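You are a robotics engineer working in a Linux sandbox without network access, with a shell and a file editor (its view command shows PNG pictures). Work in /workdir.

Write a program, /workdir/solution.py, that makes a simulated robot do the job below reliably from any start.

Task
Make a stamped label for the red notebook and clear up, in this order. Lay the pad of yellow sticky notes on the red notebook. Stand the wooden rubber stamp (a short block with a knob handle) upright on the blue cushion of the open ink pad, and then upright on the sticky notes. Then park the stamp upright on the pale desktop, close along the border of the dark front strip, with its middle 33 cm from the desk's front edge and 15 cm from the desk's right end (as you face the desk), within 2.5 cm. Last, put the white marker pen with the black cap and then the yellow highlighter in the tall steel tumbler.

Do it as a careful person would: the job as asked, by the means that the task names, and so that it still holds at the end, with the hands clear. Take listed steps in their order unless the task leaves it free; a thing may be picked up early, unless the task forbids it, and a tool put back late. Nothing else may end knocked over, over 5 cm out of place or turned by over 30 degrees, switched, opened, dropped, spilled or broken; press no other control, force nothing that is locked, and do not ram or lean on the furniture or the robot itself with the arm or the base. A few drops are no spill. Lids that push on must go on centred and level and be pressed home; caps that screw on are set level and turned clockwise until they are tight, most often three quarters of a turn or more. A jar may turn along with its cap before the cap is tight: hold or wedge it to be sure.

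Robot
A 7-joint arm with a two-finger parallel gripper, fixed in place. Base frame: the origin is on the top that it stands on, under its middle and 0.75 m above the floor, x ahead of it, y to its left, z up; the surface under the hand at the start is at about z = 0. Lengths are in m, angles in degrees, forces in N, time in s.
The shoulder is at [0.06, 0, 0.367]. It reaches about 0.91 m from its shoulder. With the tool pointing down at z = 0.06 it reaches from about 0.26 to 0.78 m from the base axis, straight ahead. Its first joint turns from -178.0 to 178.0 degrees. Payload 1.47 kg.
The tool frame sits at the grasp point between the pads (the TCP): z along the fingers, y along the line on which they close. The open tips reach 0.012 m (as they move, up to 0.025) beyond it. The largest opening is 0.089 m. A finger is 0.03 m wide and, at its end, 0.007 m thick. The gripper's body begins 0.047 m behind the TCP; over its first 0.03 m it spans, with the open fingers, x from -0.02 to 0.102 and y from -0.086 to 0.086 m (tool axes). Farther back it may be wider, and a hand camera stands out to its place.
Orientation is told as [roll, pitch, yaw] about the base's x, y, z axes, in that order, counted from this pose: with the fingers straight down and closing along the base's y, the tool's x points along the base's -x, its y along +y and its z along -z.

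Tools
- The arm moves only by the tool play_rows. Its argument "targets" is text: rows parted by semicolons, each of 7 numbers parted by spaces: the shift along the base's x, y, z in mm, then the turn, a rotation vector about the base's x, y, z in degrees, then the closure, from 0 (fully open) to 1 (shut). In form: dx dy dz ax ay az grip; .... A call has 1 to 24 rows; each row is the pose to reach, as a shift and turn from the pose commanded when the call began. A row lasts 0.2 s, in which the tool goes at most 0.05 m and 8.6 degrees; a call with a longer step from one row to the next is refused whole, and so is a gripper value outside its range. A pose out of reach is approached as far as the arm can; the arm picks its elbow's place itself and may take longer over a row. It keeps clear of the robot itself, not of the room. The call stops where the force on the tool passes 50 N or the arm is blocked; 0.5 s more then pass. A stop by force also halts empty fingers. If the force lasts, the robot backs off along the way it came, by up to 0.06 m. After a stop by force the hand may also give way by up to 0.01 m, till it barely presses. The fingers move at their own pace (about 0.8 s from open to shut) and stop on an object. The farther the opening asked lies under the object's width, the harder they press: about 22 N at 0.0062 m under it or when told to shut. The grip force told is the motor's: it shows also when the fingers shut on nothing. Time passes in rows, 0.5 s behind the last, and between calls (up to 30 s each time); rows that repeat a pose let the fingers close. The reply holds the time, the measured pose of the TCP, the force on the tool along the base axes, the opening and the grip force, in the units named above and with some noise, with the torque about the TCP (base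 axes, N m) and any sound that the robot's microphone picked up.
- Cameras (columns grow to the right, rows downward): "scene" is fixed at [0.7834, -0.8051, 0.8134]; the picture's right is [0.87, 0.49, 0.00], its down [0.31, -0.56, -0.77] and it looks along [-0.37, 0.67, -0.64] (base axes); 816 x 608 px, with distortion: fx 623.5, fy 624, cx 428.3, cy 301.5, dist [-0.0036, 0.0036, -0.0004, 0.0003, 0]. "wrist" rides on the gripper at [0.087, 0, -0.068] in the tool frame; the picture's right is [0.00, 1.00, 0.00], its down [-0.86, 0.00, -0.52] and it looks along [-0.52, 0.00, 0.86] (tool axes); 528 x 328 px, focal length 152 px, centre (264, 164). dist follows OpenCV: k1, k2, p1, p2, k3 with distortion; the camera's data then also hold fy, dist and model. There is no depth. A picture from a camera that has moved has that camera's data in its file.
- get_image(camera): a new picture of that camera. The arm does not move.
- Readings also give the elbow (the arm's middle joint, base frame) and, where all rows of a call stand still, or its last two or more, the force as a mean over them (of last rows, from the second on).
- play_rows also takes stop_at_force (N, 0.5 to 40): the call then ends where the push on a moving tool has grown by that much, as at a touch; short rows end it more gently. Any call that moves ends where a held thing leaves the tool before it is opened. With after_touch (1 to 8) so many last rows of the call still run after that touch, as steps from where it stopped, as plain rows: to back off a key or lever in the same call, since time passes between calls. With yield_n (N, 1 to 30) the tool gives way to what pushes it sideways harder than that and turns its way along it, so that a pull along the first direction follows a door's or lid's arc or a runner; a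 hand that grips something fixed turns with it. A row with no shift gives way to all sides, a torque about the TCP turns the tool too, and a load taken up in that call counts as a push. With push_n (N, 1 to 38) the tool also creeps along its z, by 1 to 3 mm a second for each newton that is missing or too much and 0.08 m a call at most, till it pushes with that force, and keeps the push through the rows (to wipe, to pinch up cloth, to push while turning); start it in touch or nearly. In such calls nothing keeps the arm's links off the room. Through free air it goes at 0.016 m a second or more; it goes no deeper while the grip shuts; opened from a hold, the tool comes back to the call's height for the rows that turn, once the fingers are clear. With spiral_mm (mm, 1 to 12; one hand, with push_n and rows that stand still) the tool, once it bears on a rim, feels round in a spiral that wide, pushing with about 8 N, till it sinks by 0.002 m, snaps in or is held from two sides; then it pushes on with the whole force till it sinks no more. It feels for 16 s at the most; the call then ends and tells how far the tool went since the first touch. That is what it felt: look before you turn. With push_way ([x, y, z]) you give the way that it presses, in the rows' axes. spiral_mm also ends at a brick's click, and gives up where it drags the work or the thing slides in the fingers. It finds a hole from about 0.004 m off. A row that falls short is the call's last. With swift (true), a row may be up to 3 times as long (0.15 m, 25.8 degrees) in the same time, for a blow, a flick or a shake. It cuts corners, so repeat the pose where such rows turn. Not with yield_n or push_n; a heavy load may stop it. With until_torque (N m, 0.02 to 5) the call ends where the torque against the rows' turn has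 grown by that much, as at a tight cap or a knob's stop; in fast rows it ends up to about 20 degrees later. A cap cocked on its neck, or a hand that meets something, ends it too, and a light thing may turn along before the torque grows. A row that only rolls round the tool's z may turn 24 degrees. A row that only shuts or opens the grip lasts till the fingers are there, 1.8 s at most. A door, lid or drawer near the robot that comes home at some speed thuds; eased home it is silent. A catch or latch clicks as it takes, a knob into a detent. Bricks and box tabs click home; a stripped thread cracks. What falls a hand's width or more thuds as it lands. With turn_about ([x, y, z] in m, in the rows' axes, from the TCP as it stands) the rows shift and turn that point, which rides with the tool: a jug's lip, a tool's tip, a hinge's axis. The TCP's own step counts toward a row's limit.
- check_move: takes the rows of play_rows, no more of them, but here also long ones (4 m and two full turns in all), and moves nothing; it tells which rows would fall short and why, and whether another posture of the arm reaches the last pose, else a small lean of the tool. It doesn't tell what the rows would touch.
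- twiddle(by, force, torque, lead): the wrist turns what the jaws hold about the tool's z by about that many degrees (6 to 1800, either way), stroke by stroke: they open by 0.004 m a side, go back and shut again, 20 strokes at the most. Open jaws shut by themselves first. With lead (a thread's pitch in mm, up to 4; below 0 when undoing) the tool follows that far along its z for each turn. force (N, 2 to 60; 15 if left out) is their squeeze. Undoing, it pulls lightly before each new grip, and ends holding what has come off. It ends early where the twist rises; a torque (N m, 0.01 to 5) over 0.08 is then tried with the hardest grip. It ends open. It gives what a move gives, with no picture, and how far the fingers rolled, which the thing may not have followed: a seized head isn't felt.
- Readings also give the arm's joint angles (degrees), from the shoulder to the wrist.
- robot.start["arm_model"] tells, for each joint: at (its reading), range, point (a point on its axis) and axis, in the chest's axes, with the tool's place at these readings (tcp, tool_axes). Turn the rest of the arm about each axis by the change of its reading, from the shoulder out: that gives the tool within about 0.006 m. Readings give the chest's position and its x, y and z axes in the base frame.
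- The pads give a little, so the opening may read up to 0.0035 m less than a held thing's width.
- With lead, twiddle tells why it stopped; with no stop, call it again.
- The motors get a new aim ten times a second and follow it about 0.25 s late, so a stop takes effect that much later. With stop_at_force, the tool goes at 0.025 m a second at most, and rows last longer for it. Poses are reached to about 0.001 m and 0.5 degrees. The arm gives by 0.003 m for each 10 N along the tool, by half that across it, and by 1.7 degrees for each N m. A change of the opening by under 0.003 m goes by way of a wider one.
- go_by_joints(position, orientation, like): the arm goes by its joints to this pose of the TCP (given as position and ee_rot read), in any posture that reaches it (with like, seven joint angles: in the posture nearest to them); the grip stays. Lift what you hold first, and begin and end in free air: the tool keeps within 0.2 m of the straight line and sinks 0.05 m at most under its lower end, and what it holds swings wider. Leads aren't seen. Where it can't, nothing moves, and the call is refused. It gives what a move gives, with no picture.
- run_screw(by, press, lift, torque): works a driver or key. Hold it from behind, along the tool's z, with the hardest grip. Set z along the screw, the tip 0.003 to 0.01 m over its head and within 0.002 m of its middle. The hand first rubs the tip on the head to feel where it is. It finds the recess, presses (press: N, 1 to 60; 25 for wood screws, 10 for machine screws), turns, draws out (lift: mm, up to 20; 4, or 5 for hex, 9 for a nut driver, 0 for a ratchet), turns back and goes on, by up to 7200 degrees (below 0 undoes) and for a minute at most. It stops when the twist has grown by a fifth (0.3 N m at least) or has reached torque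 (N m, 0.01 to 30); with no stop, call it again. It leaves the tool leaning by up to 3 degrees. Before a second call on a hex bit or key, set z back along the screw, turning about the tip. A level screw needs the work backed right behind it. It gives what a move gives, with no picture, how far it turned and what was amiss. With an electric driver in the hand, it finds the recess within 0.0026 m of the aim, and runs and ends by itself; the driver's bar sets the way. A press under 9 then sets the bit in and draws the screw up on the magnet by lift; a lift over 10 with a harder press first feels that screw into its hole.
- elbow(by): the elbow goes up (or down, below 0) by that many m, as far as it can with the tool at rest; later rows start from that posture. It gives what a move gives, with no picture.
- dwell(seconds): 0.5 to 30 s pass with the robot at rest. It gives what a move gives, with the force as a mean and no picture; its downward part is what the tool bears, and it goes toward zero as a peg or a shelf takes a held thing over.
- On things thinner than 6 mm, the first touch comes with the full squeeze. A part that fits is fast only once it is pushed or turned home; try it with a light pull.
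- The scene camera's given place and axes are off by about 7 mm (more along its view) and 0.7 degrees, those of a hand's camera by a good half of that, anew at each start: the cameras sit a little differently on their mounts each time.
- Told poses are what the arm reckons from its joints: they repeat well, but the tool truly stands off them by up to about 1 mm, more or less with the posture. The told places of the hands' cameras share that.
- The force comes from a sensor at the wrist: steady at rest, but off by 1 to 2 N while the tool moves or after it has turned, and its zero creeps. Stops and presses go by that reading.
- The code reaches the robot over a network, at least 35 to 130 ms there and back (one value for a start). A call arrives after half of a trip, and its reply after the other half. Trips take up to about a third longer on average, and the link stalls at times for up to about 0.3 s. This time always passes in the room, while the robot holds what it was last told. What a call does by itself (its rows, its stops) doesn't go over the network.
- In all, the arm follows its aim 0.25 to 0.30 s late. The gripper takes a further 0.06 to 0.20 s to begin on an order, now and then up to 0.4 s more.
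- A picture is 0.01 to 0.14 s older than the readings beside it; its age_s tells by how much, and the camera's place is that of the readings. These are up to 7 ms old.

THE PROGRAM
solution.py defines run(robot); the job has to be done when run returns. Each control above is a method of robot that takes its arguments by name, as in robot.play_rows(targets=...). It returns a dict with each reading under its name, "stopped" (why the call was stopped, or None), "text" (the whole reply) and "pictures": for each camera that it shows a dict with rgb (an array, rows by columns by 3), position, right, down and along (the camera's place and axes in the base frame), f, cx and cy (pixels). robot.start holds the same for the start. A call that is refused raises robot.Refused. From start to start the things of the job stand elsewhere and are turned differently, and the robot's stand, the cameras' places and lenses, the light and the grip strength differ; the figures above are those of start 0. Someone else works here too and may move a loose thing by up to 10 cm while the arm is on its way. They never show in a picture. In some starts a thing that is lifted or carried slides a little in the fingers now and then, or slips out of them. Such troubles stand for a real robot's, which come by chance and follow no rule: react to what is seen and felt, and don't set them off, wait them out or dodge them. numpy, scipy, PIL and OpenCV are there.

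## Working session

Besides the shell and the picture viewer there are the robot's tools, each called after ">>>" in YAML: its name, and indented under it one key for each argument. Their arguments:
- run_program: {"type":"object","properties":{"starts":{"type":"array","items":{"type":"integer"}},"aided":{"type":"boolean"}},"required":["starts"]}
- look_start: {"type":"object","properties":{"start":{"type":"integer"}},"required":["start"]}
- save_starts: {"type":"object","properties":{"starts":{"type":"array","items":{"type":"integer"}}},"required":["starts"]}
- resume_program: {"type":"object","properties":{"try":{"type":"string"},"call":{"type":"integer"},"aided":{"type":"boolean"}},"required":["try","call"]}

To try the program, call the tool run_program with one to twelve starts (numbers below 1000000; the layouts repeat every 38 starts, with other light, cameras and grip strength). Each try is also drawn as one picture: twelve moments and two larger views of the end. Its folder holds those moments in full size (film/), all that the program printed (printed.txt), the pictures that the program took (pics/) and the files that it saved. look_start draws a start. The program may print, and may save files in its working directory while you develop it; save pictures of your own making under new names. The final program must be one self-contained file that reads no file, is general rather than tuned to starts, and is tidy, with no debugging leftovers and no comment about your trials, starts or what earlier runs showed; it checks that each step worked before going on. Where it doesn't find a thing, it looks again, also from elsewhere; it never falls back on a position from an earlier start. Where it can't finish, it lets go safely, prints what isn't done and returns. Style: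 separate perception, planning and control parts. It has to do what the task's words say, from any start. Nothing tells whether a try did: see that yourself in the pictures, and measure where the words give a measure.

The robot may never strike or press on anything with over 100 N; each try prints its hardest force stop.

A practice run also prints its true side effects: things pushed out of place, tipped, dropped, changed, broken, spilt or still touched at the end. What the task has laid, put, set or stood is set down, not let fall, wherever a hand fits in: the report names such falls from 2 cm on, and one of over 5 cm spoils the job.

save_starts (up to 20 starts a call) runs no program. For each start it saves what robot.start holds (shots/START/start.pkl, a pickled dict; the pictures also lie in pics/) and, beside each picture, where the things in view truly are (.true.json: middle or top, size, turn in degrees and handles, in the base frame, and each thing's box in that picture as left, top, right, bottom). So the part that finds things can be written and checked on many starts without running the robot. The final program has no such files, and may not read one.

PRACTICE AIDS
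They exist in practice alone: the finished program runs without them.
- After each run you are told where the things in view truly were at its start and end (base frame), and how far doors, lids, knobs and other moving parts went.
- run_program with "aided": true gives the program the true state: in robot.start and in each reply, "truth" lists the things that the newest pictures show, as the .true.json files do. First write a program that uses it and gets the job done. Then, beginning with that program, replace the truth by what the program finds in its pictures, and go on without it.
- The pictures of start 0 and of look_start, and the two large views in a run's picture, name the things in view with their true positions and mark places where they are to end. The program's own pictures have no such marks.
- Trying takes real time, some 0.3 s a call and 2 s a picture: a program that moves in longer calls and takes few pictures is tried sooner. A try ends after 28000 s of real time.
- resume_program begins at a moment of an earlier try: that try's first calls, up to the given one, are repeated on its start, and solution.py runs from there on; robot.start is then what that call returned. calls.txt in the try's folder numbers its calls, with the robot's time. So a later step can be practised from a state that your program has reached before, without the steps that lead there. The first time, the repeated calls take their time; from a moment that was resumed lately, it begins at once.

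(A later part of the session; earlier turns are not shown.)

```bash
cd /workdir && cat src/c_transfer.py src/d_control.py
```

```text
GROUND_GAP = 0.0013


def pinch(spot, azimuth, tilt, flip, width, depth):
    """Tool pose whose fingers, tilted along a low thing, reach a depth below a spot on it."""
    corner = np.clip(tilt / deg(25), -1, 1) * FINGER_HALF_WIDTH
    ahead = fingertip(width) * np.sin(tilt) - corner * np.cos(tilt)
    drop = fingertip(width) * np.cos(tilt) + FINGER_HALF_WIDTH * abs(np.sin(tilt))
    return tool_pose(spot - ahead * heading(azimuth) + (drop - depth) * Z, azimuth, tilt, flip)


def lying_frame(origin, axis):
    """Frame whose x runs along an axis and whose y is level."""
    across = unit(np.cross(Z, axis))
    return pose(origin, np.column_stack([axis, across, np.cross(axis, across)]))


def notes_grips(place):
    for azimuth, tilt, back in itertools.product(
            deg([0, 90, 180, 270]), deg([-12, 0, 12, 24, 34, 42, 50, 56]), (0, 0.014, 0.026)):
        tool = pinch(-back * heading(azimuth), azimuth, tilt, 0, HELD_WIDTH[NOTES], -GROUND_GAP)
        yield place @ tool, 0.6 * abs(tilt) + 25 * back + 2000 * back ** 2


def stamp_grips(place):
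    knob = apply(place, KNOB_HEIGHT * Z[None])[0]
    if place[2, 2] > np.cos(deg(40)):
        for azimuth, tilt, deep in itertools.product(deg(np.arange(0, 360, 15)), deg([0, 15, 30, 45, 58]), (0.006, 0.016)):
            yield tool_pose(knob, azimuth, tilt) @ pose(-deep * Z), 0.5 * tilt + 100 * (deep - 0.006)
        return
    for skew, tilt, flip in itertools.product(deg([0, -20, 20]), deg([20, 32, 45, 58]), (0, np.pi)):
        tool = pinch(knob, bearing(-place[:3, 2]) + skew, tilt, flip, HELD_WIDTH[STAMP], KNOB_RADIUS - 0.003)
        yield tool, abs(tilt - deg(45)) + 2 * abs(skew)


def pen_grips(name, place):
    length, width, _ = SIZE[name]
    for end, inset, tilt, flip, lean in itertools.product(
            (1, -1), (0.012, 0.017, 0.04), deg([-20, 0, 15, 30, 45, 55, 63]), (0, np.pi), deg([0, -12, 12])):
        along = end * place[:3, 0]
        depth = width / 2 - GROUND_GAP - (OPEN_WIDTH[name] / 2 + 0.003) * abs(np.sin(lean))
        frame = lying_frame(place[:3, 3] + (length / 2 - inset) * along, -along) @ turn(X, lean)
        yield (frame @ pinch(np.zeros(3), 0.0, tilt, flip, width, depth),
               10 * abs(lean) + abs(tilt - deg(30)) + 0.4 * flip + 2 * (inset < 0.015))


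def grips(name, place):
    """Tool poses that take hold of a thing, and what each of them costs."""
    found = pen_grips(name, place) if name in PENS else notes_grips(place) if name == NOTES else stamp_grips(place)
    tools, costs = zip(*found)
    return np.array(tools), np.array(costs)


@dataclass
class Spot:
    """Goal for a thing that is set down on another one (base) or on the desk (no base).

    It is aimed at the offset, or up to the slack beside it, and counts within the tolerance.
    Alignment is the cost of a turn away from the offset's, or from whole periods on.
    """
    base: str
    offset: np.ndarray
    slack: float
    tolerance: float
    period: float = np.pi
    alignment: float = 0.05

    @property
    def support(self):
        return self.base

    def frame(self, places):
        return places[self.base] @ self.offset if self.base else self.offset

    def poses(self, places, load):
        """For each turn, the two poses that are least off the aim and least close to other things."""
        frame, turns, swings = self.frame(places), deg(np.arange(0, 360, 10)), deg(np.arange(-180, 180, 45))
        shifts = np.vstack([np.zeros(3), self.slack * heading(bearing(-frame[:3, 3]) + swings)])
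        poses = np.array([frame @ turn(Z, angle) for angle in turns])
        poses = np.array([shifted(poses, shift) for shift in shifts])
        others = [prism for name, place in places.items() if name not in (load.name, self.base)
                  for prism in thing_prisms(name, place)]
        costs = (np.append(0, 1 + 0.1 * np.abs(swings))[:, None]
                 + self.alignment * np.minimum((wrap(turns, self.period) / deg(20)) ** 2, 3)
                 + 4 * shortfall(least_gap(carried(poses, thing_spheres(load.name)), STAND + others), 0.006))
        best = np.argsort(costs, 0)[:2], np.arange(len(turns))
        return poses[best].reshape(-1, 4, 4), costs[best].ravel()

    def approaches(self, place):
        return [0.05 * Z, 0.025 * Z, 0.016 * Z]

    def holds(self, places, name):
        frame, place = self.frame(places), places[name]
        return np.linalg.norm((place - frame)[:2, 3]) < self.tolerance and place[2, 2] > np.cos(deg(12))


@dataclass
class Inside:
    """Goal for a pen: in the tumbler as deep as the fingers can follow, its ends off to one side."""
    side: float
    lower_offset: float
    upper_offset: float

    base, support = TUMBLER, None
    RIM_GAP = 0.006

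    def poses(self, places, load):
        hand, way, length = np.linalg.inv(load.in_hand), heading(self.side), SIZE[load.name][0]
        stand = (pose(places[TUMBLER][:3, 3] + self.lower_offset * way + TUMBLER_FLOOR * Z)
                 @ turn(np.cross(Z, way), (self.upper_offset - self.lower_offset) / length) @ pose(length / 2 * Z))
        upright = turn(Y, -np.copysign(np.pi / 2, hand[0, 3]))
        poses = np.array([stand @ turn(Z, angle) @ upright for angle in deg(np.arange(0, 360, 15))])
        spheres = carried(poses @ hand, hand_spheres(OPEN_WIDTH[load.name]))
        rises, wall = np.arange(0.03, 0.12, 0.003), thing_prisms(TUMBLER, places[TUMBLER])
        barred = np.array([least_gap(spheres + (0, 0, rise, 0), wall) < self.RIM_GAP for rise in rises])
        rise = np.where(barred, rises[:, None] + 0.003, rises[0]).max(0)
        return shifted(poses, rise[:, None] * Z), 20 * rise

    def approaches(self, place):
        rise = SIZE[TUMBLER][2] + SIZE[MARKER][0] / 2 - place[2, 3]
        return [(rise + gap) * Z - 0.6 * self.lower_offset * heading(self.side) for gap in (0.03, 0.015)]


class TransferPlanner(Planner):
    """Chooses how to take a thing so that it can be put where it belongs, and from where to look."""

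    GRIP_BATCH = 30

    def _station(self, tool, joints, entries, entry_load, exits, exit_load, prisms):
        entry = self.way_out(joints, entries, entry_load, prisms)
        leave = entry and self.way_out(joints, exits, exit_load, prisms)
        return leave and Station(tool, joints, shifted(tool, entry[0]), entry[1], shifted(tool, leave[0]), leave[1])

    def retreats(self, tool):
        back = -tool[:3, 2]
        return [0.07 * back, 0.07 * unit(back + Z), 0.06 * Z, 0.04 * back]

    def lifts(self, tool):
        away = heading(self.arm.outward(tool[:3, 3]))
        back = unit(-tool[:3, 2] * (1, 1, 0))
        return [0.045 * Z, 0.025 * Z] + [0.02 * Z + reach * way for reach in (0.1, 0.05) for way in (back, away)]

    def pick(self, name, tool, joints):
        """The station for taking a thing with the tool at a pose, or None."""
        held = Load(HELD_WIDTH[name], name, np.linalg.inv(tool) @ self.world.places()[name])
        return self._station(tool, joints, self.retreats(tool), Load(OPEN_WIDTH[name]),
                             self.lifts(tool), held, self.obstacles(name))

    def _rate_goal(self, load, goal, now):
        poses, costs = goal.poses(self.world.places(), load)
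        tools = poses @ np.linalg.inv(load.in_hand)
        joints, effort = self.rate(tools, Load(OPEN_WIDTH[load.name], load.name, load.in_hand),
                                   self.obstacles(load.name, goal.support))
        way = np.nan_to_num(np.linalg.norm((joints - now) * self.JOINT_WEIGHTS, axis=-1))
        return tools, joints, costs + effort + 0.3 * way

    def _put(self, load, goal, tool, joints):
        return self._station(tool, joints, goal.approaches(tool @ load.in_hand), load, self.retreats(tool),
                             Load(OPEN_WIDTH[load.name]), self.obstacles(load.name, goal.support))

    def puts(self, load, goal, now):
        """Stations for putting a held thing at its goal, best first."""
        tools, joints, costs = self._rate_goal(load, goal, now)
        return filter(None, (self._put(load, goal, tools[k], joints[k]) for k in cheapest(costs, 12)))

    def transfers(self, name, goal):
        """Stations for taking a thing and for putting it at its goal, with their cost; best first."""
        place = self.world.places()[name]
        tools, costs = grips(name, place)
        joints, effort = self.rate(tools, Load(OPEN_WIDTH[name]), self.obstacles(name))
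        costs = costs + effort
        waiting, options = list(cheapest(costs, len(costs))), []
        while waiting or options:
            batch, waiting = waiting[:self.GRIP_BATCH], waiting[self.GRIP_BATCH:]
            for k in batch:
                load = Load(HELD_WIDTH[name], name, np.linalg.inv(tools[k]) @ place)
                ends, end_joints, end_costs = self._rate_goal(load, goal, joints[k])
                options += [(costs[k] + end_costs[j], k, load, ends[j], end_joints[j]) for j in cheapest(end_costs, 2)]
            options.sort(key=lambda option: option[0])
            while options and (not waiting or options[0][0] < costs[waiting[0]] + 3):
                total, k, load, end, end_joints = options.pop(0)
                pick = self.pick(name, tools[k], joints[k])
                put = pick and self._put(load, goal, end, end_joints)
                if put:
                    yield pick, put, total

    def pulls(self, name):
        """Stations for drawing a flat thing nearer with the shut fingers on its top; best first."""
        top = self.world.places()[name][:3, 3] + SIZE[name][2] * Z
        out, prisms = self.arm.outward(top), self.obstacles(name)
        tools = np.array([pinch(top - back * heading(out), out, tilt, 0, 0.0, 0.0)
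                          for back in (0.012, 0.024) for tilt in deg([20, 30, 40, 50, 56])])
        joints, costs = self.rate(tools, Load(0.0), prisms)
        for k, swing in itertools.product(cheapest(costs, 4), deg([0, -30, 30, -55, 55])):
            shift = -0.06 * heading(out + swing)
            track = carried(shifted(self.world.places()[name], shift), thing_spheres(name))
            if least_gap(track, prisms) > 0.01 and self.world.desk.inset(track[:, :3]).min() > 0:
                station = self._station(tools[k], joints[k], self.retreats(tools[k]), Load(0.0), [shift], Load(0.0), prisms)
                if station:
                    yield station

    def _free_postures(self, tools, costs, load):
        prisms = self.obstacles()
        joints, effort = self.rate(np.array(tools), load, prisms)
        return [joints[k] for k in cheapest(costs + effort, 30) if (self.gaps(joints[k], load, prisms) >= self.TRAVEL_GAPS).all()]

    def lookouts(self, place, load, height):
        """Postures, best first, in which the wrist camera looks down at a place from a height."""
        out, tools, costs = self.arm.outward(place), [], []
        is_far = np.linalg.norm((place - self.arm.shoulder)[:2]) > 0.4
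        for swing, tilt, back, rise in itertools.product(
                deg([0, -45, 45, -90, 90, 180]), deg([25, 0, 45]), (0, 0.07, 0.14), (0, 0.06, 0.14)):
            tool = tool_pose((0, 0, 0), out + swing, tilt)
            eye = place + (height + rise) * Z - back * heading(out if is_far else out + np.pi)
            tools.append(shifted(tool, eye - tool[:3, :3] @ WRIST_CAMERA))
            costs.append(0.3 * abs(swing) + abs(tilt - deg(25)) + 10 * back + 8 * rise)
        return self._free_postures(tools, costs, load)

    def overview(self, azimuth, reach, height, tilt, roll, load):
        """Postures for looking over a part of the desk."""
        foot = self.arm.shoulder * (1, 1, 0) + reach * heading(azimuth)
        rises = np.array([0, 0.05, 0.1])
        return self._free_postures([tool_pose(foot + (height + rise) * Z, azimuth, tilt, roll) for rise in rises], 20 * rises, load)


# =============================================================================
# Control
# =============================================================================

class Controller:
    """Makes the robot's calls and keeps its latest readings."""

    TOOL_DOWN = np.diag([-1.0, 1.0, -1.0])
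    MOST_ROWS = 24

    def __init__(self, robot, arm):
        self.robot, self.arm = robot, arm
        self.readings = robot.start
        self.aim = self.tool
        self.closure = 1 - min(self.opening / FULL_OPENING, 1)

    @property
    def tool(self):
        turned = Rotation.from_euler("xyz", self.readings["ee_rot"], degrees=True).as_matrix()
        return pose(self.readings["position"], turned @ self.TOOL_DOWN)

    @property
    def joints(self):
        return deg(self.readings["joint angles"])

    @property
    def opening(self):
        return self.readings["finger_gap"]

    def _settle(self, reply, target):
        """Takes in a reply; tells whether the tool came to its target."""
        self.readings = reply
        distance, angle = pose_gap(self.tool, target)
        arrived = not reply["stopped"] and distance < 0.004 and angle < deg(2)
        self.aim = target if arrived else self.tool
        return arrived

    def _play(self, targets, **options):
        for first in range(0, len(targets), self.MOST_ROWS):
            batch, rows = targets[first:first + self.MOST_ROWS], []
            for target in batch:
                shift = 1000 * (target[:3, 3] - self.aim[:3, 3])
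                spin = Rotation.from_matrix(target[:3, :3] @ self.aim[:3, :3].T).as_rotvec(degrees=True)
                rows.append(" ".join(f"{value:.3f}" for value in (*shift, *spin, self.closure)))
            if not self._settle(self.robot.play_rows(targets="; ".join(rows), **options), batch[-1]):
                return False
        return True

    def _line(self, start, target, step):
        distance, angle = pose_gap(start, target)
        spin = Rotation.from_matrix(target[:3, :3] @ start[:3, :3].T).as_rotvec()
        return [pose(start[:3, 3] + part * (target[:3, 3] - start[:3, 3]),
                     Rotation.from_rotvec(part * spin).as_matrix() @ start[:3, :3])
                for part in np.linspace(0, 1, int(max(distance / step, angle / deg(6))) + 2)[1:]]

    def slide(self, target, step=0.02, touch=None):
        """Moves the tool in a straight line; tells whether it arrived.

        With touch, the move ends where the push on the tool has grown by that force.
        """
        options = {"stop_at_force": touch} if touch else {}
        for _ in range(2):
            arrived = self._play(self._line(self.aim, target, step), **options)
            if arrived or self.readings["stopped"]:
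                break
        return arrived

    def wipe(self, shift, force):
        """Moves the tool along a level top while it presses down on it."""
        self._play(self._line(self.aim, shifted(self.aim, shift), 0.004), push_n=force, push_way=[0, 0, -1])
        self.aim = self.tool

    def _swing(self, joints):
        target = self.arm.tool(joints)
        angles = Rotation.from_matrix(target[:3, :3] @ self.TOOL_DOWN).as_euler("xyz", degrees=True)
        return self._settle(self.robot.go_by_joints(
            position=target[:3, 3].tolist(), orientation=angles.tolist(), like=np.degrees(joints).tolist()), target)

    def _trace(self, start, end):
        stops = [self.aim, *self.arm.tool(np.linspace(start, end, 4)[1:])]
        return self._play([target for a, b in zip(stops, stops[1:]) for target in self._line(a, b, 0.02)])

    def follow(self, goal):
        """Moves all joints evenly to a posture; tells whether the tool arrived.

        The robot refuses joint moves close to things. There, rows trace the same way.
        """
        count = int(np.abs(goal - self.joints).max() / deg(12)) + 2
        path, done = np.linspace(self.joints, goal, count + 1), 0
        while done < count:
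            for end in sorted({count, count - 1, (done + count) // 2, done + 1} - {done}, reverse=True):
                try:
                    arrived = self._swing(path[end])
                    break
                except self.robot.Refused:
                    continue
            else:
                arrived = self._trace(path[done], path[end])
            if not arrived:
                return False
            done = end
        return True

    def set_opening(self, opening):
        closure = float(np.clip(1 - opening / FULL_OPENING, 0, 1))
        if abs(closure - self.closure) > 0.01:
            self.closure = closure
            self._play([self.aim])

    def picture(self, camera):
        return self.robot.get_image(camera=camera)["pictures"][camera]
```

```bash
cd /workdir && cat src/e_job.py; cat dev/spy.py dev/st.py dev/sub.py tr.sh
```

```text
# =============================================================================
# The job
# =============================================================================

class Worker:
    """Moves, looks and handles things, checking each of its actions."""

    TRIES = 6
    TOUCH = 3.0
    BOTH = ("wrist", "scene")
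    # Azimuth from the desk's long axis, reach, height, tilt and roll of the tool for looking over the desk.
    OVERVIEWS = [(deg(azimuth), reach, height, deg(tilt), deg(roll)) for azimuth, reach, height, tilt, roll in (
        (7, 0.42, 0.30, 15, -50), (-43, 0.42, 0.30, 15, 0), (-10, 0.68, 0.24, 25, 0),
        (-22, 0.66, 0.22, 30, 0), (10, 0.6, 0.22, 20, 0), (0, 0.3, 0.22, -10, 0),
        (-40, 0.26, 0.22, -10, 0), (-80, 0.3, 0.22, 0, 0), (-20, 0.46, 0.22, 10, 0))]
    FIRST_OVERVIEWS = 3

    def __init__(self, robot):
        self.arm = Arm(robot.start)
        self.control = Controller(robot, self.arm)
        self.world = World(self.arm)
        self.planner = TransferPlanner(self.arm, self.world)
        self.first_views = [self.view(camera, picture) for camera, picture in robot.start["pictures"].items()]

    # Moving

    @property
    def load(self):
        return Load(self.control.opening, self.world.held, self.world.in_hand)

    def check_hold(self):
        name = self.world.held
        if name and self.control.opening < 0.5 * HELD_WIDTH[name]:
            self.world.release(self.control.tool)
            raise Trouble(f"the {name} slipped out of the fingers")

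    def expect(self, arrived):
        self.check_hold()
        if not arrived:
            raise Trouble(f"a move ended early ({self.control.readings['stopped'] or 'short of its aim'})")

    def go(self, joints):
        """Goes to a posture if there is a free way to it; tells whether there is."""
        route = self.planner.route(self.control.joints, joints, self.load, self.planner.obstacles())
        for posture in route or ():
            self.expect(self.control.follow(posture))
        return bool(route)

    def go_to_any(self, postures):
        return any(self.go(joints) for joints in postures[:3])

    def withdraw(self):
        """Draws the hand back from whatever it is close to."""
        control, prisms = self.control, self.planner.obstacles()
        if (self.planner.gaps(control.joints, self.load, prisms) < Planner.TRAVEL_GAPS).any():
            shifts = self.planner.lifts(control.tool) if self.world.held else self.planner.retreats(control.tool)
            way = self.planner.way_out(control.joints, shifts, self.load, prisms)
            if way:
                control.slide(shifted(control.aim, way[0]), touch=4 * self.TOUCH)

    # Looking

    def view(self, camera, picture=None):
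        control = self.control
        return self.world.view(camera, picture or control.picture(camera), control.joints, control.tool, control.opening)

    def look(self, *sought, cameras=BOTH):
        """Takes pictures and updates what is known; returns the names of the things seen."""
        return self.world.observe([self.view(camera) for camera in cameras], sought)

    def glance(self, name):
        """Looks for a thing with the wrist camera; returns the view if the thing is seen in it."""
        view = self.view("wrist")
        return view if name in self.world.observe([view], [name]) else None

    def tour(self, overviews, along=None):
        """Visits places for looking over the desk and yields the views from each."""
        along = yaw_of(self.world.desk.frame) if along is None else along
        for azimuth, *rest in overviews:
            if self.go_to_any(self.planner.overview(along + azimuth, *rest, self.load)):
                yield [self.view(camera) for camera in self.BOTH]

    def survey(self):
        """Finds the desk's edges and all the things."""
        world, views = self.world, self.first_views
        self.control.set_opening(0.01)
        glances = self.tour([(azimuth, 0.4, 0.4, deg(15), 0) for azimuth in deg([0, -50, 50])], along=0)
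        for more in itertools.chain([[]], glances):
            views += more
            world.desk = Desk.find(views)
            if world.desk:
                break
        else:
            raise Trouble("the desk's dark strip isn't to be seen")
        for more in self.tour(self.OVERVIEWS[:self.FIRST_OVERVIEWS]):
            views += more
        for more in itertools.chain([[]], self.tour(self.OVERVIEWS[self.FIRST_OVERVIEWS:])):
            views += more
            world.survey(views)
            if world.desk.measure([view for view in views if view.source == "wrist"]) and len(world.places()) == len(SIZE):
                return

    def look_down_at(self, name, height):
        """Looks at a thing from above, following it if it lies elsewhere; returns the wrist's view if it is seen."""
        for _ in range(3):
            place = self.world.places()[name]
            if not self.go_to_any(self.planner.lookouts(place[:3, 3] + SIZE[name][2] * Z, self.load, height)):
                break
            view = self.glance(name)
            if not view:
                self.look(name, cameras=["scene"])
            if not self.has_moved(name, place, 0.012 if name == TUMBLER else 0.04, np.pi):
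                return view
        return None

    def find(self, name):
        """Looks for a thing where it was, then all over the desk; returns a view of it from above."""
        view = name in self.world.places() and (self.look_down_at(name, 0.2) or self.look_down_at(name, 0.32))
        for views in () if view else self.tour(self.OVERVIEWS):
            view = self.world.locate(views, name) and self.look_down_at(name, 0.2)
            if view:
                break
        if not view:
            raise Trouble(f"the {name} isn't to be seen")
        return view

    def has_moved(self, name, before, distance, angle):
        shift, spin = pose_gap(before, self.world.places()[name])
        return shift > distance or (spin > angle and name != TUMBLER)

    # Handling

    def pull_nearer(self, name):
        """Draws a flat thing towards the robot with the fingertips on its top."""
        self.control.set_opening(0)
        for station in itertools.islice(self.planner.pulls(name), 3):
            planned = self.world.places()[name]
            if self.go(station.entry_joints):
                self.glance(name)
                if not self.has_moved(name, planned, 0.008, np.pi):
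                    self.expect(self.control.slide(station.tool @ pose(-0.012 * Z)))
                    self.control.slide(station.tool @ pose(0.003 * Z), step=0.0015, touch=self.TOUCH)
                    self.control.wipe((station.exit - station.tool)[:3, 3], 2 * self.TOUCH)
                    self.expect(self.control.slide(shifted(self.control.aim, 0.04 * Z)))
                return
        raise Trouble(f"the {name} is out of reach")

    def approach(self, name, goal):
        """Brings the open hand near a thing; returns the station for taking it, or None if it needs another try."""
        planned = self.world.places()[name]
        for pick, _, cost in itertools.islice(self.planner.transfers(name, goal), 8):
            if name == NOTES and cost > 4 and any(self.planner.pulls(name)):
                break
            self.control.set_opening(OPEN_WIDTH[name])
            if self.go(pick.entry_joints):
                if not self.glance(name):
                    self.find(name)
                    if self.has_moved(name, planned, 0.012, deg(10)) or not self.go(pick.entry_joints):
                        return None
                if self.has_moved(name, planned, 0.012, deg(10)):
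                    return None
                return pick.following(planned, self.world.places()[name], turning=name != STAMP)
        if name != NOTES:
            raise Trouble(f"there is no way to take the {name}")
        self.pull_nearer(name)
        self.find(name)
        return None

    def grasp(self, name, pick):
        """Closes in on a thing and grips it; backs off and tells so if it isn't between the fingers."""
        control, seen = self.control, self.world.places()[name]
        self.expect(control.slide(pick.entry))
        if control.slide(pick.tool, touch=2 * self.TOUCH):
            self.glance(name)
            if not self.has_moved(name, seen, 0.006, deg(10)):
                control.set_opening(0)
                if abs(control.opening - HELD_WIDTH[name]) < 0.006:
                    return True
                control.set_opening(OPEN_WIDTH[name])
        self.expect(control.slide(pick.entry))
        self.find(name)
        return False

    def take(self, name, goal):
        """Takes a thing in such a way that it can be put at its goal."""
        for _ in range(self.TRIES):
            pick = self.approach(name, goal)
            if pick and self.grasp(name, pick):
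                self.world.take(name, self.control.tool)
                self.expect(self.control.slide(pick.exit))
                self.glance(name)
                return
        raise Trouble(f"the {name} couldn't be taken")

    def bring(self, goal):
        """Carries the held thing to just above its goal and lines it up by sight; returns the station there."""
        control, looked = self.control, False
        for _ in range(self.TRIES):
            for station in itertools.islice(self.planner.puts(self.load, goal, control.joints), 4):
                distance, angle = pose_gap(control.tool, station.entry)
                if looked and distance < 0.015 and angle < deg(8):
                    self.expect(control.slide(station.entry))
                    return station
                if self.go(station.entry_joints):
                    break
            else:
                raise Trouble(f"there is no way to put down the {self.world.held}")
            looked = True
            if goal.base not in self.look(goal.base) and goal.base:
                planned = self.world.places()[goal.base]
                self.find(goal.base)
                looked = not self.has_moved(goal.base, planned, 0.008, np.pi) and self.go(station.entry_joints)
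        raise Trouble(f"the {self.world.held} couldn't be lined up")

    def let_go(self, retreat):
        self.control.set_opening(OPEN_WIDTH[self.world.held])
        self.world.release(self.control.tool)
        self.expect(self.control.slide(shifted(self.control.aim, retreat)))

    def set_down(self, goal):
        """Lowers the held thing at its goal till it touches, and lets go."""
        station = self.bring(goal)
        self.expect(self.control.slide(shifted(station.tool, 0.012 * Z), touch=2 * self.TOUCH))
        self.control.slide(shifted(station.tool, -0.012 * Z), step=0.0015, touch=self.TOUCH)
        self.check_hold()
        self.let_go((station.exit - station.tool)[:3, 3])

    def put_back(self):
        """Frees the hand: sets the held thing down where it came from, or else right below."""
        try:
            self.set_down(Spot(None, self.world.levelled(self.world.held, self.world.taken_from), 0.02, 0.05))
        except Trouble:
            if self.world.held:
                self.control.slide(shifted(self.control.aim, -self.control.aim[2, 3] * Z), step=0.004, touch=self.TOUCH)
                self.let_go(0.06 * Z)


class Job(Worker):
    """The task's steps in their order."""

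    def __init__(self, robot):
        super().__init__(robot)
        self.empty_looks = {}

    def place(self, name, goal):
        """Puts a thing on its spot and sees that it is there."""
        if self.world.held != name:
            if goal.base and goal.base not in self.world.places():
                self.find(goal.base)
            self.find(name)
            self.take(name, goal)
        self.set_down(goal)
        if not self.glance(name):
            self.find(name)
        if not goal.holds(self.world.places(), name):
            raise Trouble(f"the {name} isn't where it should be")

    def is_stowed(self, name):
        """Looks into the tumbler; tells whether it has come to hold a pen since the pen was first taken."""
        inside = self.world.tumbler_inside(self.find(TUMBLER))
        if name in self.world.handled and changed_share(self.empty_looks.setdefault(name, inside), inside) > 0.025:
            self.world.stowed.add(name)
        self.empty_looks[name] = inside
        return name in self.world.stowed

    def stow(self, name, goal):
        """Puts a pen into the tumbler and sees that it is there."""
        if self.world.held != name:
            if self.is_stowed(name):
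                return
            self.find(name)
            self.take(name, goal)
        station = self.bring(goal)
        self.control.slide(station.tool, step=0.004, touch=self.TOUCH)
        self.check_hold()
        if self.control.tool[2, 3] > station.tool[2, 3] + 0.025:
            goal.side += deg(120)
            self.expect(self.control.slide(station.entry))
            raise Trouble(f"the {name} met something on its way into the tumbler")
        self.let_go((station.exit - station.tool)[:3, 3])
        if not self.is_stowed(name):
            raise Trouble(f"the {name} isn't in the tumbler")

    def attempt(self, action, name, goal):
        """Tries a step several times; tells whether it worked."""
        for tries in range(self.TRIES):
            try:
                if tries:
                    self.withdraw()
                    if self.world.held and (tries % 2 == 0 or self.world.held not in self.look()):
                        self.put_back()
                action(name, goal)
                return True
            except Trouble as trouble:
                print(f"Trouble: {trouble}.")
        return False

    def steps(self):
        """Each step as its words, its action, its thing and its goal."""
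        def top(base):
            return pose(SIZE[base][2] * Z)

        side = self.arm.outward(self.world.places().get(TUMBLER, pose())[:3, 3])
        return [
            ("lay the sticky notes on the notebook", self.place, NOTES, Spot(NOTEBOOK, top(NOTEBOOK), 0.015, 0.04, np.pi / 2)),
            ("stand the stamp on the ink pad", self.place, STAMP, Spot(CUSHION, top(CUSHION), 0.005, 0.015, np.pi, 1.0)),
            ("stand the stamp on the sticky notes", self.place, STAMP, Spot(NOTES, top(NOTES), 0.005, 0.018, np.pi / 2)),
            ("park the stamp", self.place, STAMP, Spot(None, self.world.desk.parking(), 0.006, 0.012, np.pi, 2.0)),
            ("put the marker pen in the tumbler", self.stow, MARKER, Inside(side, -0.007, 0.015)),
            ("put the highlighter in the tumbler", self.stow, HIGHLIGHTER, Inside(side + np.pi, 0.014, 0.012))]

    def work(self):
        """Does the steps; returns the words of those that aren't done."""
        self.survey()
        steps = self.steps()
        for k, (_, action, name, goal) in enumerate(steps):
            if not self.attempt(action, name, goal):
                return [words for words, *_ in steps[k:]]
        undone = []
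        for words, action, name, goal in (steps[0], steps[3]):
            self.find(name)
            if not goal.holds(self.world.places(), name) and not self.attempt(action, name, goal):
                undone.append(words)
        return undone

    def finish(self):
        """Leaves the hand empty and clear of the desk."""
        self.withdraw()
        if self.world.held:
            self.put_back()
        if self.world.desk:
            azimuth, *rest = self.OVERVIEWS[1]
            self.go_to_any(self.planner.overview(yaw_of(self.world.desk.frame) + azimuth, *rest, self.load))


def run(robot):
    job = Job(robot)
    for part in (job.work, job.finish):
        try:
            for words in part() or ():
                print(f"Not done: {words}.")
        except (Trouble, robot.Refused) as trouble:
            print(f"Not finished: {trouble}.")


import builtins, time as _time, pickle as _pickle, traceback as _tb
_trace=open('trace.txt','w')
def trace(*a): builtins.print(*a,file=_trace,flush=True)
def print(*a): trace(*a); builtins.print(*a)
class Spy:
    """Development only: logs the calls."""
    def __init__(s, robot):
        s._r = robot; s.start = robot.start; s.Refused = robot.Refused; s.log = []; s.truth = {}; s.watch=None; s.last=robot.start; s.now={}
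        s._truth(robot.start); s.log.append(('start', {}, robot.start)); s.n=0
    def _truth(s, r):
        for t in r.get('truth') or []:
            n=t['name']+(' body' if t['name']=='ink pad' and 'centre' in t else ''); o=s.truth.get(n)
            if o and n in SIZE and n!=s.watch:
                a,b=np.array(o.get('centre') or o['top']),np.array(t.get('centre') or t['top'])
                if np.abs(a-b).max()>.004: print('   MOVED',n,a,o['yaw'],'->',b,t['yaw'])
            s.truth[n] = t
    def __getattr__(s, name):
        f = getattr(s._r, name)
        def call(**kw):
            try: r = f(**kw); s.n+=1
            except s.Refused as e:
                trace('   REFUSED', name, str(e)[:40], np.round(kw.get('position',0),3).tolist()); raise
            s._truth(r); s.log.append((name, kw, r))
            if 'position' in r:
                s.last=r
                std={'stopped','text','time_s','position','ee_rot','force','wrist_torque','finger_gap','grasp_force','joint angles','elbow','chest position','chest axes','truth','pictures',"joints allow a turn about the tool's z of"}
                x = {k:v for k,v in r.items() if k not in std and k!='mean force' and not k.startswith('stopped')}
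                dq = ' dq%.0f'%np.abs(np.array(kw['like'])-r['joint angles']).max() if 'like' in kw else ''
                trace('   #%d %s t%.1f p%s F%s g%.1f/%.0f q%s%s %s %s' % (s.n,name[:4], r['time_s'], np.round(np.array(r['position'])*1000).astype(int).tolist(), r['force'], r['finger_gap']*1000, r['grasp_force'], np.round(r['joint angles']).astype(int).tolist(), dq, (r['stopped'] or '')[:60], x or ''))
            return r
        return call
def _err(spy,W,n,tool):
    t=spy.truth.get(n)
    if n not in W.filter.poses: return 'NONE'
    p=W.filter.place(n,tool); c=apply(p,np.array([[0,0,0 if n in PENS else SIZE[n][2]*(1 if n==CUSHION else .5)]]))[0]
    if not t: return '@%s y%.0f t%.0f'%(np.round(1000*c).astype(int).tolist(),np.degrees(yaw_of(p)),np.degrees(np.arcsin(abs(p[2,0])) if n in PENS else np.arccos(min(1,p[2,2]))))
    return 'e%s y%.0f/%.0f t%.0f/%s'%(np.round(1000*(c-(t.get('centre') or t['top']))).astype(int).tolist(),np.degrees(yaw_of(p)),t['yaw'],np.degrees(np.arcsin(abs(p[2,0])) if n in PENS else np.arccos(min(1,p[2,2]))),t.get('tilt'))
def _wrap(cls,name,after=None,before=None):
    f=getattr(cls,name)
    def g(self,*a,**k):
        if before: before(self,*a,**k)
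        t=_time.process_time(); r=f(self,*a,**k)
        if after: after(self,r,_time.process_time()-t,*a,**k)
        return r
    setattr(cls,name,g)
_run=run
def run(robot):
    spy=Spy(robot); t0=_time.time()
    _wrap(World,'observe',lambda W,r,dt,views,sought=():trace('   #%d look %s %.1fs seen %s |'%(spy.n,''.join(v.source[0] for v in views),dt,''.join(sorted(n[:2] if n!=TUMBLER else 'tu' for n in r))),
        ' | '.join('%s%s %s'%(n[:6],'' if n in r else ' UNSEEN',_err(spy,W,n,views[0].tool)) for n in {*sought,W.held}-{None})))
    states={}
    def keep(W,views,sought=()):
        if len(views)<3: states[spy.n]=_pickle.dumps(dict(filter=W.filter.__dict__,desk=W.desk.__dict__,pale=W.pale,stowed=W.stowed,handled=W.handled,sought=sought,n=len(views),tt=W.taking_tool,tf=W.taken_from))
    _wrap(World,'observe',before=keep)
    _wrap(World,'survey',lambda W,r,dt,views:trace('   survey %.0fs'%dt,' | '.join(n[:6]+' '+_err(spy,W,n,None) for n in W.ORDER)))
    _wrap(World,'_adopt',lambda W,r,dt,views,n,p:trace('      adopt',n,_err(spy,W,n,views[0].tool)) if len(views)<3 else None)
    _wrap(Desk,'measure',lambda d,r,dt,v:trace('   desk %.1f border %.3f front %.3f end %.3f'%(np.degrees(yaw_of(d.frame)),d.frame[:3,3]@d.frame[:3,1],d.front,d.end+d.frame[:3,3]@d.frame[:3,0])))
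    def step(J,action,name,goal): spy.watch=name; trace('STEP',name,goal.base,'%.0f'%(_time.time()-t0))
    _wrap(Job,'attempt',before=step)
    for m in ('find','approach','grasp','bring','put_back','pull_nearer','let_go','withdraw'):
        _wrap(Worker,m,before=lambda J,*a,m=m:trace(' '+m,a[0] if a and isinstance(a[0],str) else ''))
    global changed_share
    cs=changed_share
    def changed_share(a,b): r=cs(a,b); trace('   changed %.3f'%r); return r
    try: _run(spy)
    except Exception: print(_tb.format_exc()[-900:])
    finally:
        _pickle.dump(spy.log, open('log.pkl', 'wb')); _pickle.dump(states,open('states.pkl','wb')); trace('cpu %.0f wall %.0f'%(_time.process_time(),_time.time()-t0))
from ds import *
from t9 import draw
_c={}
def state(run,n):
    if run not in _c: _c.clear(); _c[run]=shots(run),pickle.load(open(f'/workdir/runs/{run}/states.pkl','rb'))
    (S,sh),st=_c[run]; d=pickle.loads(st[n]); W=World(Arm(S)); W.filter.__dict__.update(d['filter']); W.desk=Desk(None); W.desk.__dict__.update(d['desk'])
    W.pale,W.stowed,W.handled=d['pale'],d['stowed'],d['handled']
    W.taking_tool,W.taken_from=d.get('tt'),d.get('tf')
    if W.held and W.taking_tool is None: W.taking_tool=[s for s in sh if s['grip']<10 and s['index']<n][-1]['tool']; W.taken_from=W.taking_tool@W.in_hand
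    ss=[s for s in sh if n-d['n']<s['index']<=n]
    return W,[W.view(s['camera'],s['pic'],s['joints'],s['tool'],s['opening']) for s in ss],d['sought'],ss[-1]['truth']
def looks(run): return sorted(pickle.load(open(f'/workdir/runs/{run}/states.pkl','rb')))
def md(m): return 'q%.2f w%.2f m%.2f '%(m.quality,m.worth,m.merit)+' '.join('%s:%.2f/%.2f'%(s.view.source[0],s.quality,s.worth) for s in m.sightings)
def explain(run,n,name,rad=.1):
    W,vs,sought,T=state(run,n); place=W.filter.place(name,vs[0].tool); ims=[]
    us=[W._fit([v],name,place) for v in vs]; r=W._search(vs,name,place)
    print('usual',[md(m) for m in us]); print('rival',md(r),'appeal %.2f'%W._appeal(r),'gap %.3f %.2f'%pose_gap(r.place,place), T[name].get('centre'),r.place[:3,3])
    for v,m in zip(vs,us):
        ims.append(draw(v,name,m.place,m.sightings[0] if m.sightings else None,rad,400))
        sg=[s for s in r.sightings if s.view is v]; ims.append(draw(v,name,r.place,sg[0] if sg else None,rad,400))
    sheet('/tmp/ex.jpg',ims,4); return W,vs
if __name__=='__main__': explain(sys.argv[1],int(sys.argv[2]),[n for n in SIZE if n.startswith(sys.argv[3])][0],*map(float,sys.argv[4:]))
def sub(path, a, b, n=1):
    path='/workdir/src/'+path+'.py' if '/' not in path else path
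    s=open(path).read(); assert s.count(a)>=1, (path,a); open(path,'w').write(s.replace(a,b) if n==0 else s.replace(a,b,n))
#!/bin/sh
# tr.sh run from to [m]: trace lines between two call numbers; m keeps the moves
awk -v a=$2 -v b=$3 '{ if (match($0,/^   #[0-9]+/)) n=substr($0,5,RLENGTH-4)+0; if (n>=a && n<=b) print }' runs/$1/trace.txt | grep -v REFUSED | { [ "$4" = m ] && cat || awk '!/^   #[0-9]+ (go_b|play)/ || /stopped|left|heard/'; } | sed 's/ seen [a-z]* |//; s/^ *//; s/, /,/g; s/: the force on the tool.*//' | cut -c1-175
```

```bash
cd /workdir && ls runs | tr '\n' ' '; echo; ls dev; cat dev/lib.py dev/ds.py dev/p1.py dev/u7.py; ls shots/0 shots/0/pics
```

```text
002_start1 004_start0 005_start0 006_start0 007_start0 008_start0 009_start0 010_start1 010_start2 010_start3 010_start6 011_start10 011_start12 011_start13 011_start19 011_start34 011_start4 011_start5 011_start7 012_start18 012_start38 013_start14 014_start10 014_start13 014_start19 014_start22 014_start35 014_start37 
base.py
cam0.py
d1.pkl
d2.pkl
ds.py
e1.py
e2.py
e3.py
e4.py
e5.py
kin0.py
lg.py
lib.py
m0.jpg
m12.jpg
m18.jpg
m24.jpg
m30.jpg
m36.jpg
m6.jpg
mont.py
o1.txt
o2.txt
p1.py
prof
replay.py
rp.py
rp2.sh
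show.py
spy.py
st.py
stub.py
sub.py
t1.py
t10.py
t11.py
t12.py
t13.py
t14.py
t15.py
t16.py
t17.py
t18.py
t19.py
t2.py
t20.py
t3.py
t4.py
t5.py
t6.py
t7.py
t8.py
t9.py
tab.py
tab2.py
u1.py
u2.py
u3.py
u4.py
u5.py
u6.py
u7.py
u8.py
v.jpg
v2.jpg
import pickle, json, time, sys, os
_g = globals()
for _f in ('a_head','b_percept','b_desk','b_world','c_plan','c_transfer','d_control','e_job'):
    _p=f'/workdir/src/{_f}.py'
    if os.path.exists(_p): exec(compile(open(_p).read(), _p, 'exec'), _g)
np.set_printoptions(precision=3, suppress=True, linewidth=200)
def start(s): return pickle.load(open(f'/workdir/shots/{s}/start.pkl','rb'))
def truth(s):
    T={}
    for c in ('scene','wrist'):
        for t in json.load(open(f'/workdir/shots/{s}/pics/000_{c}.true.json'))['things']: T.setdefault(t['name'],t)
    return T
def true_places(T):
    o={}
    for n,t in T.items():
        if n in SIZE:
            c=np.array(t.get('centre') or t['top'])
            z=c[2] if n in PENS else (0 if n==CUSHION else t['foot_top_z'][0])
            o[n]=level_pose(c[0],c[1],z,deg(t['yaw']))
    return o
def world0(S,T):
    arm=Arm(S); W=World(arm); d=W.desk=Desk.__new__(Desk); f=turn(Z,deg(T[STAMP]['yaw'])); d.frame=f@pose(-.077*Y); d.front=-.322
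    w=T.get('desk right wing'); d.end=.85+(np.array(w['top'])@f[:3,0] if w else .05)
    W.filter.poses.update(true_places(T)); return arm,W
from lib import *
import glob
def shots(run):
    """list of dict(camera, pic, joints, opening, tool, truth(dict), index)"""
    L=pickle.load(open(f'/workdir/runs/{run}/log.pkl','rb')); out=[]; T={}; last=None
    for i,(n,kw,r) in enumerate(L):
        if 'position' in r: last=r
        now={}
        for t in r.get('truth') or []:
            k=t['name']+(' body' if t['name']=='ink pad' and 'centre' in t else ''); now[k]=t
        T={**T,**now}
        for cam,p in (r.get('pictures') or {}).items():
            R=Rotation.from_euler('xyz',last['ee_rot'],degrees=True).as_matrix()@np.diag([-1.,1,-1])
            out.append(dict(camera=cam,pic=p,joints=deg(last['joint angles']),opening=last['finger_gap'],grip=last['grasp_force'],tool=pose(last['position'],R),truth=T,now=now,index=i))
    return L[0][2],out
RUNS=sorted(os.path.basename(os.path.dirname(p)) for p in glob.glob('/workdir/runs/01[01]*/log.pkl')+glob.glob('/workdir/runs/009*/log.pkl'))
def proj(c,P):
    d=np.asarray(P,float)-c['position']; x=d@c['right']; y=d@c['down']; z=d@c['along']
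    return np.stack([c['f']*x/z+c['cx'],c.get('fy',c['f'])*y/z+c['cy']],-1)
def sheet(path,ims,cols):
    h=max(i.shape[0] for i in ims); w=max(i.shape[1] for i in ims); rows=-(-len(ims)//cols); M=np.zeros((rows*h,cols*w,3),np.uint8)
    for k,m in enumerate(ims): M[k//cols*h:k//cols*h+m.shape[0],k%cols*w:k%cols*w+m.shape[1]]=m
    cv2.imwrite(path,M[...,::-1],[cv2.IMWRITE_JPEG_QUALITY,90])
def gam(m): return (255*(m/255.)**.7).astype(np.uint8)
def crop(p,centre,radius,size=160):
    c=proj(p,centre); d=(np.asarray(centre)-p['position'])@p['along']; r=radius*p['f']/d
    if d<=0: return np.zeros((size,size,3),np.uint8)
    k=size/2/r; A=np.array([[k,0,size/2-k*c[0]],[0,k,size/2-k*c[1]]])
    return gam(cv2.warpAffine(p['rgb'],A,(size,size),flags=cv2.INTER_CUBIC))
from lib import *
def desc(st):
    z=st.tool[:3,2]; return 't%2.0f'%np.degrees(np.arccos(-z[2]))+('f' if st.tool[2,0]<-.05 else ' ')
def goals(arm,W):
    on={n:pose(SIZE[n][2]*Z) for n in (NOTEBOOK,CUSHION,NOTES)}; side=arm.outward(W.places()[TUMBLER][:3,3])
    return ((NOTES,Spot(NOTEBOOK,on[NOTEBOOK],.015,.035,np.pi/2)),(STAMP,Spot(CUSHION,on[CUSHION],.005,.015,np.pi,1.)),(STAMP,Spot(NOTES,on[NOTES],.005,.018,np.pi/2)),
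       (STAMP,Spot(None,W.desk.parking(),.006,.012,np.pi,2.)),(MARKER,Inside(side,-.007,.015)),(HIGHLIGHTER,Inside(side+np.pi,.014,.012)))
if __name__=='__main__':
  for s in map(int,sys.argv[1:]) if len(sys.argv)>1 else range(38):
    S=start(s); T=truth(s); arm,W=world0(S,T); P=TransferPlanner(arm,W); out=[]; t0=time.time(); q=deg(S['joint angles']); p=W.filter.poses
    for name,g in goals(arm,W):
        r=None
        for k,(a,b,c) in zip(range(6),P.transfers(name,g)):
            ih=np.linalg.inv(a.tool)@p[name]
            r1=P.route(q,a.entry_joints,Load(OPEN_WIDTH[name]),P.obstacles()); r2=r1 and P.route(a.exit_joints,b.entry_joints,Load(HELD_WIDTH[name],name,ih),P.obstacles(name))
            if r2: r=1; break
        if r is None:
            out.append('--NONE%s-- '%('(pull %s)'%bool(next(P.pulls(name),None)) if name==NOTES else ''))
            if name in PENS: W.stowed.add(name)
            else: p[name]=g.frame(W.places())
            continue
        q=b.exit_joints; p[name]=b.tool@ih; x=''
        if name in PENS: x='d%2.0f'%(1000*(p[name][2,3]-SIZE[name][0]/2-.007)); W.stowed.add(name)
        out.append('%s>%s%4.1f %s%s%s%s'%(desc(a),desc(b),c,len(r1),len(r2),'!%d'%k if k else '',x))
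    print('%2d'%s,'|'.join(out),'%.0fs'%(time.time()-t0),flush=True)
from st import *
for run,lo,hi,stp in (('014_start10',92,260,3),('014_start22',50,105,2),('014_start13',45,92,2)):
  out=[]
  for n in [n for n in looks(run) if lo<=n<=hi][::stp]:
    W,vs,so,T=state(run,n); c=np.array(T[STAMP]['centre'])
    if W.held or STAMP not in W.handled: continue
    ms=[W._fit(vs,STAMP,p) for p in W._guesses(vs[0],STAMP,pose(c))]
    up=max((m.merit for m in ms if m.place[2,2]>.8),default=0); ly=max((m.merit for m in ms if m.place[2,2]<.8),default=0)
    b=max(ms,key=lambda m:m.merit,default=None)
    out.append('%d%s %.2f/%.2f e%.0f'%(n,vs[0].source[0],up,ly,1000*np.linalg.norm(apply(b.place,.039*Z[None])[0]-c) if b else -1))
  print(run,' | '.join(out))
for n in (231,234,235,237):
    W,vs,so,T=state('014_start19',n); c=true_places(T)[HIGHLIGHTER]
    print(n,'true',md(W._fit(vs,HIGHLIGHTER,c)),[(md(m),m.place[:2,3]) for m in [W._fit(vs,HIGHLIGHTER,p) for p in W._guesses(vs[0],HIGHLIGHTER,W.places()[HIGHLIGHTER])]],c[:2,3])
shots/0:
pics
start.pkl

shots/0/pics:
000_scene.json
000_scene.png
000_scene.true.json
000_wrist.json
000_wrist.png
000_wrist.true.json
```

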